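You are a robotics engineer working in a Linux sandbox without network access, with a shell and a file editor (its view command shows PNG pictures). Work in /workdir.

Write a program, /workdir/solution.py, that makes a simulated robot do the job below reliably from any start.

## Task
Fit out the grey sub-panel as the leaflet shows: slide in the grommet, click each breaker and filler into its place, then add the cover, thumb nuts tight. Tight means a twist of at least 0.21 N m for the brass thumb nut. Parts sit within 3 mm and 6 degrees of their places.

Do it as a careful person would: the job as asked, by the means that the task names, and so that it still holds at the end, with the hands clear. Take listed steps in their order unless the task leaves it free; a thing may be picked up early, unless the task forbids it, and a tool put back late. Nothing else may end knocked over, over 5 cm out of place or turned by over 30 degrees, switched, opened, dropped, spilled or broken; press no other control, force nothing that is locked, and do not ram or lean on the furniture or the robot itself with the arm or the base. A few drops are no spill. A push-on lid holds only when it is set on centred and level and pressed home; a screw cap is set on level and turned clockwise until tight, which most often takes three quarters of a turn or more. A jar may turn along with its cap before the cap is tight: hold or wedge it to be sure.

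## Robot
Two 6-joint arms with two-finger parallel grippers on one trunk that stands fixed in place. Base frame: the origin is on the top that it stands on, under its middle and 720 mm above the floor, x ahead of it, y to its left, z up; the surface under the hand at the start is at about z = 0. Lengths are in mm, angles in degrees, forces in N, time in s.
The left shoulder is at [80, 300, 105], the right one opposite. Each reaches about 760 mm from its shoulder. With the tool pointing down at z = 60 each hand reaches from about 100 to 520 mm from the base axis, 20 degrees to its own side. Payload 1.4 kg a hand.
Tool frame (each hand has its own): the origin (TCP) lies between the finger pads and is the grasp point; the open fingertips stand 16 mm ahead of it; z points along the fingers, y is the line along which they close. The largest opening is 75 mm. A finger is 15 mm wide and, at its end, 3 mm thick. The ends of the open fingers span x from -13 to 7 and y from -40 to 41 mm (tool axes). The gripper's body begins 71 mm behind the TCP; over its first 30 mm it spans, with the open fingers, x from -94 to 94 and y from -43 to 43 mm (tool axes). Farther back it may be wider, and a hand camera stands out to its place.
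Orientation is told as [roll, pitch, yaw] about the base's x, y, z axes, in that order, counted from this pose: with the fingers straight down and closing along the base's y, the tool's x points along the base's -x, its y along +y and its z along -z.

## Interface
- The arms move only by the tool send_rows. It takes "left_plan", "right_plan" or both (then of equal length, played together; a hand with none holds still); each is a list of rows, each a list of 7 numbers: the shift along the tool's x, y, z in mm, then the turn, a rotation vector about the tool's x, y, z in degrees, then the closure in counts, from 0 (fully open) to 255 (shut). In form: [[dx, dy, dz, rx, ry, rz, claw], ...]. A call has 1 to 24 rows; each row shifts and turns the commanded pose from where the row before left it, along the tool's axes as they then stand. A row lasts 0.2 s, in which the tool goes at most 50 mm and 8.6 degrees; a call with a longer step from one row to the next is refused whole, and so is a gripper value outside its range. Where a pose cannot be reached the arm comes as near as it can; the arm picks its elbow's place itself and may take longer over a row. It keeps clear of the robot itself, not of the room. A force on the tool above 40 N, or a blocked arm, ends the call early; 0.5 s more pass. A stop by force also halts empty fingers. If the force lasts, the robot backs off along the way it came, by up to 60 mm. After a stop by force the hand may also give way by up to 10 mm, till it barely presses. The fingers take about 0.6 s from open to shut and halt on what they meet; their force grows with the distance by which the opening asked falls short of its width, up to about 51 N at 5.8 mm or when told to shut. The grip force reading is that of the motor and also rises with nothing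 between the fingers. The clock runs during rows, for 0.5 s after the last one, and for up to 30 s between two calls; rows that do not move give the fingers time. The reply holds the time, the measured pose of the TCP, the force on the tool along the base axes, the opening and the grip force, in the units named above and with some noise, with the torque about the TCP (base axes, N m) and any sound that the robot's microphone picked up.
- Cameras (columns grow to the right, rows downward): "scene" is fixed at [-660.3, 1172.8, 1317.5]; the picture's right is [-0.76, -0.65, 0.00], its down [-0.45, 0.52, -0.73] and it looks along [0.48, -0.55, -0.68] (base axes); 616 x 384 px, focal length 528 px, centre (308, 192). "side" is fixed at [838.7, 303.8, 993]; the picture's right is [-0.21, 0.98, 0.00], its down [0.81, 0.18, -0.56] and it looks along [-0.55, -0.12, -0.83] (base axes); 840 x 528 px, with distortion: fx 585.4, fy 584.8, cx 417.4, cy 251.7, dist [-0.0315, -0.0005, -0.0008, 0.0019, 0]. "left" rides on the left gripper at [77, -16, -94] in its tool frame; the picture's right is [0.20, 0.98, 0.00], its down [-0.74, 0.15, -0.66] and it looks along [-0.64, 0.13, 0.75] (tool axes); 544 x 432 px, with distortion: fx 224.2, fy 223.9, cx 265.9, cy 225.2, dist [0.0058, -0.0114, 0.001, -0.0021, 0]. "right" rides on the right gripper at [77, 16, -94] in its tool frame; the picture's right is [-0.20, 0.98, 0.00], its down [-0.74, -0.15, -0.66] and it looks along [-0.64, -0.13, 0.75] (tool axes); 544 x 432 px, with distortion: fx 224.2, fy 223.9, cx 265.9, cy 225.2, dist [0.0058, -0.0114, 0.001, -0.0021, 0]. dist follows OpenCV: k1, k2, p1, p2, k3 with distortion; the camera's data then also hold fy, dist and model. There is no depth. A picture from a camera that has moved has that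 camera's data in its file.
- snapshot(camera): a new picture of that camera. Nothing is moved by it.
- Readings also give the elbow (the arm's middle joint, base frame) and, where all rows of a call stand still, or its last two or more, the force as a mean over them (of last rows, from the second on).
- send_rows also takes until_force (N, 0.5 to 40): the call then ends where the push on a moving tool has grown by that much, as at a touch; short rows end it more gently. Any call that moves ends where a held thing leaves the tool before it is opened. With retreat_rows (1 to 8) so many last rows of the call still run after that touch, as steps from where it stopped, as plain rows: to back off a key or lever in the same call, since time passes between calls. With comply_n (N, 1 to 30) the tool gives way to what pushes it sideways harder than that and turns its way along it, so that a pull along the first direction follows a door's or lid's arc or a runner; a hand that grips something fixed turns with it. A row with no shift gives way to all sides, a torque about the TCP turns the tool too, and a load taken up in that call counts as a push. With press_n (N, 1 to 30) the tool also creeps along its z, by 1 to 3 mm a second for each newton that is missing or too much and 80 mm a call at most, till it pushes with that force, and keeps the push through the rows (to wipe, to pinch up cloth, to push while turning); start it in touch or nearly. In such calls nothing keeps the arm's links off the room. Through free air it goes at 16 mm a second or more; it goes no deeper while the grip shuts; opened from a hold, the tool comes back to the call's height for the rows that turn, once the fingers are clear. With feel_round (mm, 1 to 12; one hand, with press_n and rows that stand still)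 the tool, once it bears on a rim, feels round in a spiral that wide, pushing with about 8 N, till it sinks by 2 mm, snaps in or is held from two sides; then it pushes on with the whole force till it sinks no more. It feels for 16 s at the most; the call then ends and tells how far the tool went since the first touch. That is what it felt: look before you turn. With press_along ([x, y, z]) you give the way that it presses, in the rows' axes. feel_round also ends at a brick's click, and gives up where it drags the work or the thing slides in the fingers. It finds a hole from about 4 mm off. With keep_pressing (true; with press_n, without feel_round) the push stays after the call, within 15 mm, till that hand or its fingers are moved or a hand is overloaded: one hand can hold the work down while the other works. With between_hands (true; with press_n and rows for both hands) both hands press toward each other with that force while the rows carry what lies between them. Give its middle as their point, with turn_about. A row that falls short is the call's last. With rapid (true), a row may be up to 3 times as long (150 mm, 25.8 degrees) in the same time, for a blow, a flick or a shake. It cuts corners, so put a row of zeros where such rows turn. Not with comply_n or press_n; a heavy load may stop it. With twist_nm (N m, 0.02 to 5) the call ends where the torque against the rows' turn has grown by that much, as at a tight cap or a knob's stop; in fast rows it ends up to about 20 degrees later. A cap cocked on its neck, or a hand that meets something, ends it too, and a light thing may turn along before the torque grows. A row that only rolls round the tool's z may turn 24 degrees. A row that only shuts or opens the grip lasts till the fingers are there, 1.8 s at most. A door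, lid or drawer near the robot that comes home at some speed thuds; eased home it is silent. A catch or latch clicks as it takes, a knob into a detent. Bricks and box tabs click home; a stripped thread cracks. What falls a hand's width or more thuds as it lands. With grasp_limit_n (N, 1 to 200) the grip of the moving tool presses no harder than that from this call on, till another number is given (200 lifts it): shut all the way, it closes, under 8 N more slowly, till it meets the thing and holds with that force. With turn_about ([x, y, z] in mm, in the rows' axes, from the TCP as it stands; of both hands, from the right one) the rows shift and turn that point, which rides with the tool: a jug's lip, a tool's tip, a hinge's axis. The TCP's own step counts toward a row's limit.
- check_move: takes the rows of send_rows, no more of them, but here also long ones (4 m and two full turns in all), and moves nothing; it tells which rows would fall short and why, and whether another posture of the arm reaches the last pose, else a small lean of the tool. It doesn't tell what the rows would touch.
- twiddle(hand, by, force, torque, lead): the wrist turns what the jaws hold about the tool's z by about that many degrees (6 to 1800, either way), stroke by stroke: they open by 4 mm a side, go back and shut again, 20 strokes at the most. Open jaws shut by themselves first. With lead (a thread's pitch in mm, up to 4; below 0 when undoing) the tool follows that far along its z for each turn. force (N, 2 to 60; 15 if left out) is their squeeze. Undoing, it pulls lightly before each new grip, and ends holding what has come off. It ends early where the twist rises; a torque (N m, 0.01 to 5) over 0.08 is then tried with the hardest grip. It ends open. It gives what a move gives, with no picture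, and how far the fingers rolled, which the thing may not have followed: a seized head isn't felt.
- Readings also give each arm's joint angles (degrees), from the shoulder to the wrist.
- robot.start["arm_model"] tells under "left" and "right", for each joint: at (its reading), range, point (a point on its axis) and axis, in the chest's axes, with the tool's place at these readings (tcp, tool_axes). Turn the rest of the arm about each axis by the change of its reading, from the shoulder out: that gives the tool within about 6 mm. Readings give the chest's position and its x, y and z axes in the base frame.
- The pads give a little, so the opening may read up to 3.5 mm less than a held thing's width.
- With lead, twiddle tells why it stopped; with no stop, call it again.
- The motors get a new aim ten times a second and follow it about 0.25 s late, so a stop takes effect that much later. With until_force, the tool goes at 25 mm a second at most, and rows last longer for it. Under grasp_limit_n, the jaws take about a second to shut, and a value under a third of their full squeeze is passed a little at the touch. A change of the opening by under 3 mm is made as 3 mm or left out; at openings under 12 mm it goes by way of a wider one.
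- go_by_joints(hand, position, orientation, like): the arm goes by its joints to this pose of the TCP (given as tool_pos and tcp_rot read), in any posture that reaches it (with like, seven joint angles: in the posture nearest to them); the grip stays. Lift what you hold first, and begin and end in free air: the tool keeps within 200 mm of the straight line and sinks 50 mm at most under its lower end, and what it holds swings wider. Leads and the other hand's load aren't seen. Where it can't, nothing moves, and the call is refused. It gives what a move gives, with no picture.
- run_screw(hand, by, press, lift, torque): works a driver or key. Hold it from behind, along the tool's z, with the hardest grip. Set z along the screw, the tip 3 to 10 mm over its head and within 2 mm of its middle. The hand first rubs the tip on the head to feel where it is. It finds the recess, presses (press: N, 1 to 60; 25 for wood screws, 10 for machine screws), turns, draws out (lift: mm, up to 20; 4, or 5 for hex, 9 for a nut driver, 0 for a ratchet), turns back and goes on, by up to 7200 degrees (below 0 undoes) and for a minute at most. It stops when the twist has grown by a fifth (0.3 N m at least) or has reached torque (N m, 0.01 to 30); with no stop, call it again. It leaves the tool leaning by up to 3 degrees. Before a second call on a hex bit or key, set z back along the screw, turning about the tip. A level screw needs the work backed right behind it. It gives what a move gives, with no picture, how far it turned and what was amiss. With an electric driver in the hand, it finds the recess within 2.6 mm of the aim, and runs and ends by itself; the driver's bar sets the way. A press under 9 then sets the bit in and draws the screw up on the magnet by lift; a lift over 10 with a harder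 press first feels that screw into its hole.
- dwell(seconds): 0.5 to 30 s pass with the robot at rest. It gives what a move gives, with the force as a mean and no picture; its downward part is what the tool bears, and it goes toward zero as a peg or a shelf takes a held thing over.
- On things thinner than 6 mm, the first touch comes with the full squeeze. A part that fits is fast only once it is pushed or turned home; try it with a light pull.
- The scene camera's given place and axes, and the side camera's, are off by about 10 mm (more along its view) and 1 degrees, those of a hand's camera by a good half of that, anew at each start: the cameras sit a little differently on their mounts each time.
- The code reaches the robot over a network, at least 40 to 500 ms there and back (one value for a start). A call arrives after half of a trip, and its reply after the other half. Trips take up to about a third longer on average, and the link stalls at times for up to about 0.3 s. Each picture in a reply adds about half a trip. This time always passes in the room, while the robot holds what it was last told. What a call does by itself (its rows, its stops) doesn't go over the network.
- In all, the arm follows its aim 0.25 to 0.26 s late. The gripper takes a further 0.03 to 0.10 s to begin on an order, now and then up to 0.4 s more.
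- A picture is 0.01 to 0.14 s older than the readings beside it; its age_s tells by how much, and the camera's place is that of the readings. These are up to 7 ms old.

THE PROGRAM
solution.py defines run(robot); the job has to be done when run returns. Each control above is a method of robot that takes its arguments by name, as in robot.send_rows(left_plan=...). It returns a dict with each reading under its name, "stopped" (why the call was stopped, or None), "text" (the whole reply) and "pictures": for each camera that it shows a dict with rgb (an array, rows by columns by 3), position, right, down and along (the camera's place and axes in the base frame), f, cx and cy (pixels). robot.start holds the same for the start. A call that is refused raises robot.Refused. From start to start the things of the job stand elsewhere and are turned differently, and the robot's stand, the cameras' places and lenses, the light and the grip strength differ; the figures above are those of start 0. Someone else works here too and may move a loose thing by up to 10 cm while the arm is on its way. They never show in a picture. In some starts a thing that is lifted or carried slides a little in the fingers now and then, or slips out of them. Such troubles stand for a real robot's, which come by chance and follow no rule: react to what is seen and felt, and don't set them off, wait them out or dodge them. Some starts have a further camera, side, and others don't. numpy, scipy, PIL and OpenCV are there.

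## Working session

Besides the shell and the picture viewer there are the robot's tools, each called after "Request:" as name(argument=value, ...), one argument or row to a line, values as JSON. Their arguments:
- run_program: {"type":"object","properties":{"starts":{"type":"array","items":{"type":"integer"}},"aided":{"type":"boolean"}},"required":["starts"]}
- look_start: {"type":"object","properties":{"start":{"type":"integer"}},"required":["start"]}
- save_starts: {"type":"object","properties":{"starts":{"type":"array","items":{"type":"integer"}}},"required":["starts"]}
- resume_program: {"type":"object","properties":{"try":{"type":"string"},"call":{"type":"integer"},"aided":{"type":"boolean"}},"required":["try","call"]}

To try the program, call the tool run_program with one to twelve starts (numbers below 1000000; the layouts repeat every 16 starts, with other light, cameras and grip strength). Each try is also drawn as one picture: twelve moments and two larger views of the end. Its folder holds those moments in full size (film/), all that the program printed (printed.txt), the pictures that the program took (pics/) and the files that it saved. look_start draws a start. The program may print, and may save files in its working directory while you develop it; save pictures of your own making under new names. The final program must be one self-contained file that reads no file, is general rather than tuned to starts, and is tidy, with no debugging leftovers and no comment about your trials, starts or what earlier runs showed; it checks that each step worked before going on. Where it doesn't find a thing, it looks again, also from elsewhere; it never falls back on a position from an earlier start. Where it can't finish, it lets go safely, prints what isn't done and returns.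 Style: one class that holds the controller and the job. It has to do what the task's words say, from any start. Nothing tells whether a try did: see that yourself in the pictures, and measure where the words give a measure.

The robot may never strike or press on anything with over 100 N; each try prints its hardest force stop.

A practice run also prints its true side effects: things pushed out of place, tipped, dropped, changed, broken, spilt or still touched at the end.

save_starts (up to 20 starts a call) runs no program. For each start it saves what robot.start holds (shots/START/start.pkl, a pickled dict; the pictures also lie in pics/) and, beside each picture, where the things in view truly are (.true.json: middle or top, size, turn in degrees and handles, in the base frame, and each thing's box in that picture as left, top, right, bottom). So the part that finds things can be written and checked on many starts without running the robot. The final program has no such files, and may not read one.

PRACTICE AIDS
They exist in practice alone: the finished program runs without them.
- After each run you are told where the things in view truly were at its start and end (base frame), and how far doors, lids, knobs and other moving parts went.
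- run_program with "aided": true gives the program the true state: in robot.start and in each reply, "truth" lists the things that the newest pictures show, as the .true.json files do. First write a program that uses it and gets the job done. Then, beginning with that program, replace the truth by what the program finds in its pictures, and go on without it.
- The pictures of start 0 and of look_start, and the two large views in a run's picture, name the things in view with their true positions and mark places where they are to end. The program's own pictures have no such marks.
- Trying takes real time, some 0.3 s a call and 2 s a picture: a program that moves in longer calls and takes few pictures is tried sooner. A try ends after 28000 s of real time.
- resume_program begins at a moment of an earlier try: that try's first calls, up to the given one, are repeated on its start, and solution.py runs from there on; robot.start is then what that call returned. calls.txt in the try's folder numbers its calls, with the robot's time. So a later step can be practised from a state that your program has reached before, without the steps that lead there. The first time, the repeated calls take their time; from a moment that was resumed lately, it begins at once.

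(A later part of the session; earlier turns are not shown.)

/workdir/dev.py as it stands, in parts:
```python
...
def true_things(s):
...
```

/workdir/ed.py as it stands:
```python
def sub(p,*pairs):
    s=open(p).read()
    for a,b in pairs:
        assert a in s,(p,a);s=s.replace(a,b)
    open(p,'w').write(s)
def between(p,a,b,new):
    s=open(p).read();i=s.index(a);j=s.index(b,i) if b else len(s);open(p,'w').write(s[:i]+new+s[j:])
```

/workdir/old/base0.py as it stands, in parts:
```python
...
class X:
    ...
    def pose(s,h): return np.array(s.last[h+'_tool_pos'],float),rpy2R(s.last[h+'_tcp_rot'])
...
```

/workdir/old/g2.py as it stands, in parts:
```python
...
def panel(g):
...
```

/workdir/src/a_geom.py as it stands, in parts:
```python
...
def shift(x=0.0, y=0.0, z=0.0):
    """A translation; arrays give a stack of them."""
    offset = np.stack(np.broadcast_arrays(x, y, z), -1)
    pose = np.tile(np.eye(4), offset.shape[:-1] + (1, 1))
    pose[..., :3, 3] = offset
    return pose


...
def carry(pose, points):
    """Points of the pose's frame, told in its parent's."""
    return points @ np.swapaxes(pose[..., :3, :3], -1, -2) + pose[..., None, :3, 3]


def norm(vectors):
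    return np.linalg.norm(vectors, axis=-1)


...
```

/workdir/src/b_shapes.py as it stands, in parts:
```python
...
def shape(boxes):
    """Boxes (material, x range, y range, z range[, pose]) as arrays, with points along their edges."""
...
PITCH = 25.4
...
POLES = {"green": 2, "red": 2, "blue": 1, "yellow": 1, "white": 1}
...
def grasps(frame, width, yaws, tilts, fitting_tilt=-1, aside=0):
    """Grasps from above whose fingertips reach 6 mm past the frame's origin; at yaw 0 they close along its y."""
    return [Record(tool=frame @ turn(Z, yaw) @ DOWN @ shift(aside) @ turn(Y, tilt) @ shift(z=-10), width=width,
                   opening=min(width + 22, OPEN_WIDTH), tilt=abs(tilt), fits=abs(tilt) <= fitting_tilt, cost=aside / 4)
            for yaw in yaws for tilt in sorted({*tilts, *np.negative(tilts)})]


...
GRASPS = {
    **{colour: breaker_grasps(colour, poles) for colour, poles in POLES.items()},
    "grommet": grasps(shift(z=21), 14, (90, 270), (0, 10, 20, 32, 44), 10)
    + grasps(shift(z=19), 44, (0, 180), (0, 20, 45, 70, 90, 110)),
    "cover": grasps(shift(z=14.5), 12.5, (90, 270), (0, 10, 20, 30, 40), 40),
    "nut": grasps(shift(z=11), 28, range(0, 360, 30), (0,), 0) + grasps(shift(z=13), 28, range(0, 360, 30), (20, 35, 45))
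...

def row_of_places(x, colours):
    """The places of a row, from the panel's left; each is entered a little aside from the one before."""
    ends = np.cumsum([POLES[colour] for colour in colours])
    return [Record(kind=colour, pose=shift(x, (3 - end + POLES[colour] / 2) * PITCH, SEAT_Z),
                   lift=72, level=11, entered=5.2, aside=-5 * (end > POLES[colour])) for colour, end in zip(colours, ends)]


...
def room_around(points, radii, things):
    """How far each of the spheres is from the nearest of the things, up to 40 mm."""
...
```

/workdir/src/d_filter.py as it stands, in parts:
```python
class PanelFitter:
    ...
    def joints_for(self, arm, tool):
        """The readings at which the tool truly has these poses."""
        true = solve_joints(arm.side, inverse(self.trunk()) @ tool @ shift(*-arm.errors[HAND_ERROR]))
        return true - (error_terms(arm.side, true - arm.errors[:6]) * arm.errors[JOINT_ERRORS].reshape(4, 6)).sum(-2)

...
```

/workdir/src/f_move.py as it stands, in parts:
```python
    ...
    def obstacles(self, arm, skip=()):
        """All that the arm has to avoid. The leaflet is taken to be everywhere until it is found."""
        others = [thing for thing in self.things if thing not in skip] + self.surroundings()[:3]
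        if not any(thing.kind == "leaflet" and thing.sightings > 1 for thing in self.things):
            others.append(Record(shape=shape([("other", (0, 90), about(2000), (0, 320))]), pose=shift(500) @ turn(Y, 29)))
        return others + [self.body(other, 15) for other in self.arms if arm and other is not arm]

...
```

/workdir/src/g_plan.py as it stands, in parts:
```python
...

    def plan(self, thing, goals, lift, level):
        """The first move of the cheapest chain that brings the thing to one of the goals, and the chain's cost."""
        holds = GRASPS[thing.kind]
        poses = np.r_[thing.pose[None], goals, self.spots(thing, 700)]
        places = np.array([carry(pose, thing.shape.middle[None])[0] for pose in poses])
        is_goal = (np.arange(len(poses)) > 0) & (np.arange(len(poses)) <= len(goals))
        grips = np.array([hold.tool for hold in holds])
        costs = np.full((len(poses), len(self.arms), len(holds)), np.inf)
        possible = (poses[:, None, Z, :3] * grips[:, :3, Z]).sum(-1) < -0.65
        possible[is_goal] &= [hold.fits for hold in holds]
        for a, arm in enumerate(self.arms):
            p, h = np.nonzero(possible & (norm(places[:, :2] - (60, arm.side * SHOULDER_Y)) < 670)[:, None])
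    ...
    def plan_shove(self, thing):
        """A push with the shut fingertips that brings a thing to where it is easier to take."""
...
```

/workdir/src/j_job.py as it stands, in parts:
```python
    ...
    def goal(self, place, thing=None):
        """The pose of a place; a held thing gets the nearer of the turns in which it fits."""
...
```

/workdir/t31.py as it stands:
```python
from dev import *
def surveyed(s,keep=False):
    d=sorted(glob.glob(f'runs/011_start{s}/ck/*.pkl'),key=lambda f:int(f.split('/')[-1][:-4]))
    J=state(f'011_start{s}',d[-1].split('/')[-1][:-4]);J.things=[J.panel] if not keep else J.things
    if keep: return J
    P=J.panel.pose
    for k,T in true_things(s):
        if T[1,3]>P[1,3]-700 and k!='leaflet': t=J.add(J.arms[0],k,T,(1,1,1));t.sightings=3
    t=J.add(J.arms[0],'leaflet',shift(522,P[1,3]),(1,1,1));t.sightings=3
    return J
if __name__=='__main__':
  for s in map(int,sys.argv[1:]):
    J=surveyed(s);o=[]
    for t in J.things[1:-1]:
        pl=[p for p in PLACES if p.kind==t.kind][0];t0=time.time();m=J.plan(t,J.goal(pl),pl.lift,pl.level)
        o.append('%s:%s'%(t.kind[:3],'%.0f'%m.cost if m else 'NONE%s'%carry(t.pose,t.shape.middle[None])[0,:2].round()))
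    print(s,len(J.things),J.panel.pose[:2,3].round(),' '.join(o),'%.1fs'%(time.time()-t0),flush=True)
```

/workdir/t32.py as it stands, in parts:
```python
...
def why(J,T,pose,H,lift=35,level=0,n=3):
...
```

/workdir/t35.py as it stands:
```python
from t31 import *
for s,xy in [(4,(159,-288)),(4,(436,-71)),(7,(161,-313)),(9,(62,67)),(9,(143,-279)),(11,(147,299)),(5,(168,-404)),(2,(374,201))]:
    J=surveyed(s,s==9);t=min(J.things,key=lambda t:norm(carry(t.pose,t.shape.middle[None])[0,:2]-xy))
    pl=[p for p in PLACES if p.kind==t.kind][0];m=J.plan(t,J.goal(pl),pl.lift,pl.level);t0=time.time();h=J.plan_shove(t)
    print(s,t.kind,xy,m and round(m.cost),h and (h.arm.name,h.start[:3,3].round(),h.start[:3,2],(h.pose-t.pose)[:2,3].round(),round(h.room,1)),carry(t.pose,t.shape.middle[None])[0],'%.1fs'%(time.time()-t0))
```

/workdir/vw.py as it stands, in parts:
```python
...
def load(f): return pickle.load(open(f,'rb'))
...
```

```bash
cd /workdir; cat > t37.py <<'E'
from t31 import *
def gauge(J,s):
    T=[(k,carry(P,SHAPES[k].middle[None])[0]) for k,P in true_things(s) if k!='leaflet'];A=[];B=[]
    for t in J.things:
        c=carry(t.pose,t.shape.middle[None])[0];m=[(norm(p-c),p) for k,p in T if k==t.kind]
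        if m and min(m,key=lambda a:a[0])[0]<35 and t.sightings>1: A.append(c[:2]);B.append(min(m,key=lambda a:a[0])[1][:2])
    A=np.array(A);B=np.array(B);M=np.zeros((len(A),2,4));M[:,0,0]=M[:,1,1]=1;M[:,0,2]=-B[:,1];M[:,1,2]=B[:,0];M[:,:,3]=B
    p=np.linalg.lstsq(M.reshape(-1,4),(A-B).ravel(),rcond=None)[0];r=(A-B)-M@p
    f=lambda x,y:np.array([p[0]-p[2]*y+p[3]*x,p[1]+p[2]*x+p[3]*y]).round()
    return 'n%d yaw %.2f scale %.3f res %.1f/%.1f at R %s L %s panel %s'%(len(A),np.degrees(p[2]),p[3],r.std(),norm(r).max(),f(60,-300),f(60,300),f(*J.panel.pose[:2,3]))
if __name__=='__main__':
  for s in (1,2,3,4,5,6,7,8,9,11,13,14):
    J=surveyed(s,1);print(s,gauge(J,s),J.trunk_errors,J.arms[0].errors[:6].round(1),J.arms[1].errors[:6].round(1),np.sqrt(np.diag(J.covariance))[J.panel.states].round(1))
E
export OMP_NUM_THREADS=1 OPENBLAS_NUM_THREADS=1; python3 t37.py; python3 - <<'E'
import pickle
for s in (0,9,5):
    d=pickle.load(open(f'/workdir/shots/{s}/start.pkl','rb'));print(d['chest position'],d['chest axes'],d['arm_model']['right'] if s==9 else '')
E
```

```text
1 n14 yaw -1.07 scale 0.000 res 0.4/0.8 at R [-3.  2.] L [8. 2.] panel [-0. -3.] [-1.08 -0.08 -1.31] [-1.3  0.6  0.7 -0.5  0.4 -2.3] [-1.8  1.  -0.2 -2.5  2.1 -1.1] [0.4 0.5 0.1]
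2 n14 yaw 1.40 scale -0.000 res 0.6/1.9 at R [17. -0.] L [ 2. -0.] panel [1. 5.] [-1.66 -0.07 -0.82] [ 0.4  0.7 -0.3 -2.9  1.8 -0.6] [ 1.9  0.5 -0.5 -0.3 -1.2  0.4] [0.5 0.6 0.1]
3 n14 yaw 1.30 scale -0.000 res 0.8/2.6 at R [ 6. -1.] L [-7. -1.] panel [-4.  5.] [-3.44  0.01 -0.86] [ 1.5  0.7 -1.1 -0.9 -0.8  0.5] [ 0.7  0.4  0.   1.4  1.1 -0.7] [0.3 0.4 0.1]
4 n14 yaw -1.82 scale 0.002 res 0.5/1.6 at R [ 2. -0.] L [21.  1.] panel [10. -8.] [ 0.48 -0.13 -0.69] [-1.7  0.3  0.4 -1.2 -0.3  0.8] [-0.4  0.4 -0.6 -5.  -3.7 -1. ] [0.3 0.3 0. ]
5 n14 yaw 0.37 scale 0.001 res 0.5/1.7 at R [-1.  1.] L [-5.  1.] panel [-1.  2.] [-3.72 -0.01 -0.88] [ 0.4  0.4 -0.4  0.3 -0.2 -1.7] [0.4 0.2 0.2 1.1 0.  0.7] [0.3 0.4 0.1]
6 n14 yaw 1.36 scale -0.001 res 0.5/1.6 at R [ 6. -1.] L [-8. -1.] panel [-2.  4.] [-2.22 -0.11 -1.33] [ 1.1  0.8  0.  -2.   0.2  0.2] [ 1.6  0.8  0.3  1.1 -0.7  0.8] [0.4 0.5 0.1]
7 n13 yaw -1.77 scale 0.001 res 0.6/1.7 at R [-12.   0.] L [6. 1.] panel [ 1. -7.] [ 0.42 -0.11 -1.12] [-1.3  0.9  0.7  1.5 -1.   0.5] [-1.8  0.7  0.4 -2.4  0.2 -0.9] [0.3 0.4 0.1]
8 n14 yaw -0.33 scale 0.001 res 0.6/1.3 at R [10. -4.] L [14. -4.] panel [13. -5.] [-0.62  0.03 -1.26] [-0.4  1.  -0.1 -2.7 -0.7  4.6] [ 0.2  0.5  0.1 -3.9 -1.8  2.2] [0.4 0.5 0.1]
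9 n14 yaw -1.28 scale -0.001 res 0.9/3.7 at R [-17.  -1.] L [-3. -2.] panel [-16.  -6.] [-5.69 -0.03 -1.42] [-1.3  0.8  0.1  3.4  0.2  3.6] [-0.9  0.5 -0.2  0.5 -2.  -1.2] [0.3 0.4 0.1]
11 n13 yaw -0.11 scale 0.001 res 0.4/1.0 at R [-7. -0.] L [-6.  1.] panel [-6. -1.] [-3.08 -0.12 -1.18] [-0.2  0.5  0.5  0.6  0.6  2. ] [-0.3  1.1 -0.5  1.5  1.   1.9] [0.3 0.4 0.1]
13 n14 yaw 0.47 scale 0.001 res 0.4/1.0 at R [-6. -0.] L [-11.   0.] panel [-9.  2.] [-3.12 -0.23 -1.09] [-0.1  0.3  0.5  0.7  1.3  1.5] [0.5 0.4 0.3 2.  0.8 3.8] [0.3 0.4 0.1]
14 n13 yaw -0.32 scale -0.001 res 0.7/2.0 at R [-12.  -1.] L [-8. -2.] panel [-9. -3.] [-4.65 -0.   -1.13] [-1.1 -0.4  1.   2.3  1.1 -1. ] [ 0.4  0.   0.5  1.  -2.3 -0.1] [0.3 0.4 0.1]
[-0.2, -0.1, 105.0] [[1.0, 0.0, 0.0], [0.0, 1.0, 0.0], [0.0, 0.0, 1.0]] 
[-0.2, -0.1, 105.0] [[1.0, 0.0, 0.0], [0.0, 1.0, 0.0], [0.0, 0.0, 1.0]] {'at': [-62.17, 21.15, 0.0, 80.68, 77.51, 90.73, -62.11], 'range': [[-148.0, 173.0], [-88.0, 118.0], [0.0, 0.0], [2.0, 175.0], [-88.0, 88.0], [2.0, 178.0], [-118.0, 118.0]], 'point': [[60.0, -300.0, -40.9], [69.4, -317.7, 0.0], [69.4, -317.7, 0.0], [113.8, -401.9, 246.3], [231.5, -624.8, 254.8], [250.3, -660.5, 181.2], [231.7, -626.2, 145.5]], 'axis': [[0.0, 0.0, 1.0], [0.8843, 0.4669, 0.0], [0.0, 0.0, 0.0], [0.8843, 0.4669, 0.0], [0.8843, 0.4669, 0.0], [-0.4668, 0.8843, -0.0115], [-0.0059, -0.0162, -0.9999]], 'slides': [False, False, False, False, False, False, False], 'tcp': [186.9, -628.3, 14.7], 'tool_axes': [[-1.0, 0.0012, 0.0059], [0.0011, 0.9999, -0.0162], [-0.0059, -0.0162, -0.9999]]}
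[-0.0, 0.0, 105.0] [[1.0, 0.0, 0.0], [0.0, 1.0, 0.0], [0.0, 0.0, 1.0]] 
```

```bash
cd /workdir; python3 - <<'E'
from ed import *
sub('src/b_shapes.py',('''def row_of_places''','''def spare_grasps(poles):
    """Grasps near a breaker's edges, for one that stands in a tight spot."""
    tilts, spots = range(0, 180, 15), [(x, 32) for x in (-20, 20)] + [(x, 47) for x in (-10, 0, 10)]
    return ([hold for x, z in spots for hold in grasps(shift(x, 0, z), poles * PITCH - 0.8, (0, 180), tilts)]
            + [hold for z in (9, 18, 33) for hold in grasps(shift(z=z), 58, (90, 270), tilts)])


SPARE_GRASPS = {**{colour: spare_grasps(poles) for colour, poles in POLES.items()},
                "cover": [hold for y in (-20, 20) for hold in grasps(shift(0, y, 16), 12.5, (90, 270), (0, 20, 40))],
                "grommet": grasps(shift(z=27), 44, (0, 180), range(0, 180, 15)) + grasps(shift(z=24), 14, (90, 270), (20, 35), 35),
                "nut": grasps(shift(z=14), 28, range(15, 360, 30), (10, 20, 30, 40, 48))}


def row_of_places'''))
sub('src/g_plan.py',('def plan(self, thing, goals, lift, level):','def plan(self, thing, goals, lift, level, spare=False):'),
('        holds = GRASPS[thing.kind]\n        poses','        holds = GRASPS[thing.kind] + SPARE_GRASPS[thing.kind] * spare\n        poses'))
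sub('t35.py',("m=J.plan(t,J.goal(pl),pl.lift,pl.level);t0=time.time();h=J.plan_shove(t)","t0=time.time();m=J.plan(t,J.goal(pl),pl.lift,pl.level,True);h=None;print(m and (m.arm.name,m.hold.tilt,m.hold.width))"))
E
export OMP_NUM_THREADS=1 OPENBLAS_NUM_THREADS=1; python3 t35.py
```

```text
None
4 blue (159, -288) None None [ 159.  -288.    12.3] 0.5s
None
4 white (436, -71) None None [436.  -71.   12.3] 0.4s
('right', np.int64(45), 58)
7 blue (161, -313) 19 None [ 161.  -313.    12.3] 0.6s
('right', 0, 44)
9 grommet (62, 67) 21 None [53.87 65.79 17.  ] 0.5s
None
9 yellow (143, -279) None None [ 126.43 -280.98   30.5 ] 0.5s
('right', np.int64(48), 28)
11 nut (147, 299) 25 None [147. 299.   9.] 21.2s
('right', np.int64(105), 58)
5 blue (168, -404) 28 None [ 168.  -404.    12.3] 1.8s
('left', np.int64(16), 58)
2 blue (374, 201) 12 None [374.  201.   30.5] 0.6s
```

```bash
cd /workdir; cat > t38.py <<'E'
from t32 import *
for s,xy in [(4,(159,-288)),(4,(436,-71)),(9,(143,-279))]:
    J=surveyed(s,1);T=min(J.things,key=lambda t:norm(carry(t.pose,t.shape.middle[None])[0,:2]-xy))
    H=[h for h in GRASPS[T.kind]+SPARE_GRASPS[T.kind] if (T.pose@h.tool)[2,2]<-.6];print(s,T.kind,carry(T.pose,T.shape.middle[None])[0],len(H),'long axis',T.pose[:2,0],'before',room_around(carry(T.pose,T.shape.hull),0,J.obstacles(None,[T])).min());why(J,T,T.pose,H,n=4)
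E
export OMP_NUM_THREADS=1 OPENBLAS_NUM_THREADS=1; python3 t38.py
```

```text
4 blue [ 162.29 -290.98   12.3 ] 72 long axis [ 0.98 -0.21] before 31.927595717984445
   r t105 w58 room 1.1 by fix7 cinf sl25 [ 44. -11.  54. -29.  -8.  34.] [-0.06 -0.25 -0.97]
   r t105 w58 room 0.8 by fix9 cinf sl24 [ 40. -15.  56. -29.  -9.  37.] [-0.06 -0.25 -0.97]
   r t105 w58 room -0.0 by fix9 cinf sl25 [ 42. -13.  55. -29.  -8.  36.] [-0.06 -0.25 -0.97]
   r t90 w58 room -0.3 by fix9 cinf sl22 [ 33. -27.  59. -31.   1.  45.] [-0.  0. -1.]
   l t120 w58 room -8.4 by panel cinf sl18 [-77.  60. -49. -33.  -9. -21.] [-0.11 -0.49 -0.87]
   l t135 w58 room -8.5 by fix7 cinf sl44 [-76.  49. -23. -63. -15. -18.] [-0.15 -0.69 -0.71]
   l t135 w58 room -9.2 by panel cinf sl47 [-75.  48. -20. -65. -15. -18.] [-0.15 -0.69 -0.71]
   l t120 w58 room -9.5 by fix7 cinf sl9 [-77.  64. -58. -29.  -9. -21.] [-0.11 -0.49 -0.87]
4 white [445.37 -83.07  12.3 ] 72 long axis [-0.99  0.15] before 0.4425183000833499
   r t180 w54 room 6.2 by self c1 sl10 [ 28.  51. -36. -15.   1. -35.] [ 0.  0. -1.]
   r t180 w54 room 6.2 by self c1 sl10 [ 28.  51. -36. -15.   1. -35.] [ 0.  0. -1.]
   r t160 w54 room 4.9 by self c1 sl39 [ 32.  33.  -5. -43. -12. -38.] [ 0.34 -0.05 -0.94]
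   r t105 w58 room 1.8 by panel cinf sl-3 [  18.   28.    7.  -41.   14. -117.] [ 0.04  0.26 -0.97]
   l t160 w54 room 4.9 by self c2 sl4 [-45.  66. -63. -13.  15.  37.] [ 0.34 -0.05 -0.94]
   l t60 w58 room 0.8 by panel cinf sl13 [-41.  62. -54. -20. -21. -52.] [-0.07 -0.49 -0.87]
   l t60 w58 room -0.3 by panel cinf sl17 [-41.  60. -50. -22. -22. -53.] [-0.07 -0.49 -0.87]
   l t45 w58 room -0.3 by panel cinf sl40 [-37.  50. -26. -44. -35. -50.] [-0.1  -0.7  -0.71]
9 yellow [ 126.43 -280.98   30.5 ] 158 long axis [-0.05  1.  ] before 8.221072656409245
   r t15 w24 room -9.7 by self cinf sl15 [ 64. -22.  55. -23.  -7.  26.] [ 0.01 -0.26 -0.97]
   r t45 w24 room -10.6 by panel cinf sl13 [-62.   7.  54. -21.  15. -22.] [-0.04  0.71 -0.71]
   r t30 w24 room -12.4 by self cinf sl10 [ 67. -12.  53. -17. -12.  21.] [ 0.03 -0.5  -0.87]
   r t48 w58 room -13.3 by self cinf sl9 [  8.  22.  40. -16.   3.  -6.] [-0.74 -0.04 -0.67]
   l t45 w24 room -11.6 by fix8 cinf sl61 [-81.  36.  -6. -76.  -2.  -1.] [ 0.04 -0.71 -0.71]
   l t45 w24 room -20.0 by fix8 cinf sl55 [-81.  38. -12. -72.  -2.  -1.] [ 0.04 -0.71 -0.71]
   l t30 w24 room -25.5 by fix8 cinf sl29 [-82.  51. -39. -43.  -1.  -2.] [ 0.03 -0.5  -0.87]
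   l t45 w24 room -25.5 by fix8 cinf sl54 [-82.  41. -13. -74.  -2.  -1.] [ 0.04 -0.71 -0.71]
```

```bash
cd /workdir; cat > t39.py <<'E'
from t32 import *
J=surveyed(9,1);T=min(J.things,key=lambda t:norm(carry(t.pose,t.shape.middle[None])[0,:2]-(143,-279)))
f=J.pushing_hand
def g(arm,t,way,l):
    r=f(arm,t,way,l);print(arm.name,way,l,round(r.room,1),hasattr(r,'start') and (r.start[:3,3],r.start[:3,2],J.joints_for(arm,r.start).round()));return r
J.pushing_hand=g;J.plan_shove(T)
E
export OMP_NUM_THREADS=1 OPENBLAS_NUM_THREADS=1; python3 t39.py; sed -i 's/J=surveyed(s);o=/J=surveyed(s,1);o=/; s/for t in J.things\[1:-1\]:/for t in [t for t in J.things if t.kind not in("panel","leaflet")]:/' t31.py;  python3 t31.py 1 2 3 4 5 6 > o1.txt & python3 t31.py 7 8 9 11 13 14 > o2.txt; wait; cat o1.txt o2.txt
```

```text
right [0.02 1.   0.  ] 110 0.9 (array([ 130.15, -323.56,   34.2 ]), array([-0.3 , -0.02, -0.95]), array([-25., -21.,  54., -22.,  -9., -59.]))
left [0.02 1.   0.  ] 110 -2.0 (array([ 128.78, -318.7 ,   40.64]), array([-0.22, -0.65, -0.73]), array([-75.,  65., -58., -47., -21.,  26.]))
right [0.02 1.   0.  ] 75 0.8 (array([ 130.15, -320.6 ,   40.68]), array([-0.29, -0.01, -0.96]), array([-19., -17.,  52., -22.,  -7., -38.]))
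left [0.02 1.   0.  ] 75 -5.6 (array([ 128.87, -309.77,   41.2 ]), array([-0.21, -0.63, -0.74]), array([-75.,  62., -54., -47., -20.,  25.]))
right [0.02 1.   0.  ] 45 -1.6 (array([ 130.62, -327.31,   22.51]), array([-0.33,  0.15, -0.93]), array([-36., -12.,  54., -25.,  -5., -55.]))
left [0.02 1.   0.  ] 45 -3.7 (array([ 127.73, -319.51,   39.28]), array([-0.15, -0.66, -0.73]), array([-76.,  61., -49., -53., -17.,  36.]))
right [-0.02 -1.    0.  ] 110 -5.5 (array([ 133.2 , -236.83,   21.81]), array([-0.36, -0.11, -0.93]), array([ 16., -13.,  54., -22.,  -1., -89.]))
left [-0.02 -1.    0.  ] 110 -12.2 (array([ 128.78, -232.63,   19.49]), array([-0.09, -0.7 , -0.7 ]), array([-74.,  36.,   2., -82., -15.,  32.]))
1 16 [ 295. -162.] blu:28 blu:25 red:18 blu:28 whi:25 cov:12 yel:27 nut:8 gro:16 whi:27 yel:27 yel:27 gre:24 nut:18 0.4s
2 16 [297. 346.] gre:28 blu:8 whi:27 yel:18 blu:29 whi:26 yel:26 blu:29 red:24 cov:8 gro:18 nut:17 nut:NONE[248. 857.] yel:19 0.6s
3 16 [291. 145.] gre:26 red:26 cov:8 blu:30 yel:29 whi:20 whi:27 yel:27 gro:9 nut:9 blu:33 blu:28 yel:28 nut:NONE[138. 610.] 0.2s
4 16 [305. -67.] blu:27 whi:29 yel:29 yel:26 blu:27 gre:19 blu:NONE[ 162. -291.] red:27 yel:27 nut:9 gro:NONE[377. 364.] gro:NONE[379. 363.] whi:17 cov:11 2.5s
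5 16 [ 294. -258.] blu:29 cov:8 gro:19 nut:8 whi:27 nut:19 yel:28 yel:27 red:31 gre:22 yel:25 whi:27 blu:22 blu:19 0.4s
6 16 [293.  45.] blu:18 whi:25 yel:29 gre:31 blu:30 yel:27 blu:19 yel:28 red:26 whi:17 cov:8 nut:9 gro:9 nut:8 0.3s
7 16 [296. 134.] whi:26 yel:29 blu:28 yel:27 red:18 blu:31 gre:20 nut:18 gro:11 whi:19 yel:28 cov:8 blu:NONE[ 148. -316.] 0.3s
8 16 [308. 135.] blu:27 yel:30 whi:28 yel:28 red:28 blu:26 gre:29 cov:8 nut:8 gro:10 blu:29 whi:21 yel:19 nut:9 0.2s
9 16 [ 279. -266.] cov:8 yel:NONE[ 126. -281.] blu:28 blu:26 nut:NONE[493.  -4.] gro:20 nut:18 yel:28 whi:NONE[ 512. -627.] blu:25 whi:26 yel:27 gre:30 red:22 0.9s
11 17 [ 288. -261.] yel:19 gre:28 whi:16 red:8 blu:25 whi:20 blu:27 yel:18 nut:NONE[141. 299.] blu:30 yel:41 cov:8 nut:21 gro:19 nut:NONE[289. 278.] 0.3s
13 17 [285. 142.] gre:28 blu:26 cov:8 yel:25 whi:27 yel:28 blu:28 nut:8 nut:9 blu:19 whi:29 yel:18 gro:9 red:28 0.6s
14 16 [286. 137.] yel:27 whi:19 gre:28 nut:17 gro:19 nut:9 red:18 blu:21 yel:27 yel:25 blu:26 blu:17 cov:8 2.2s
```

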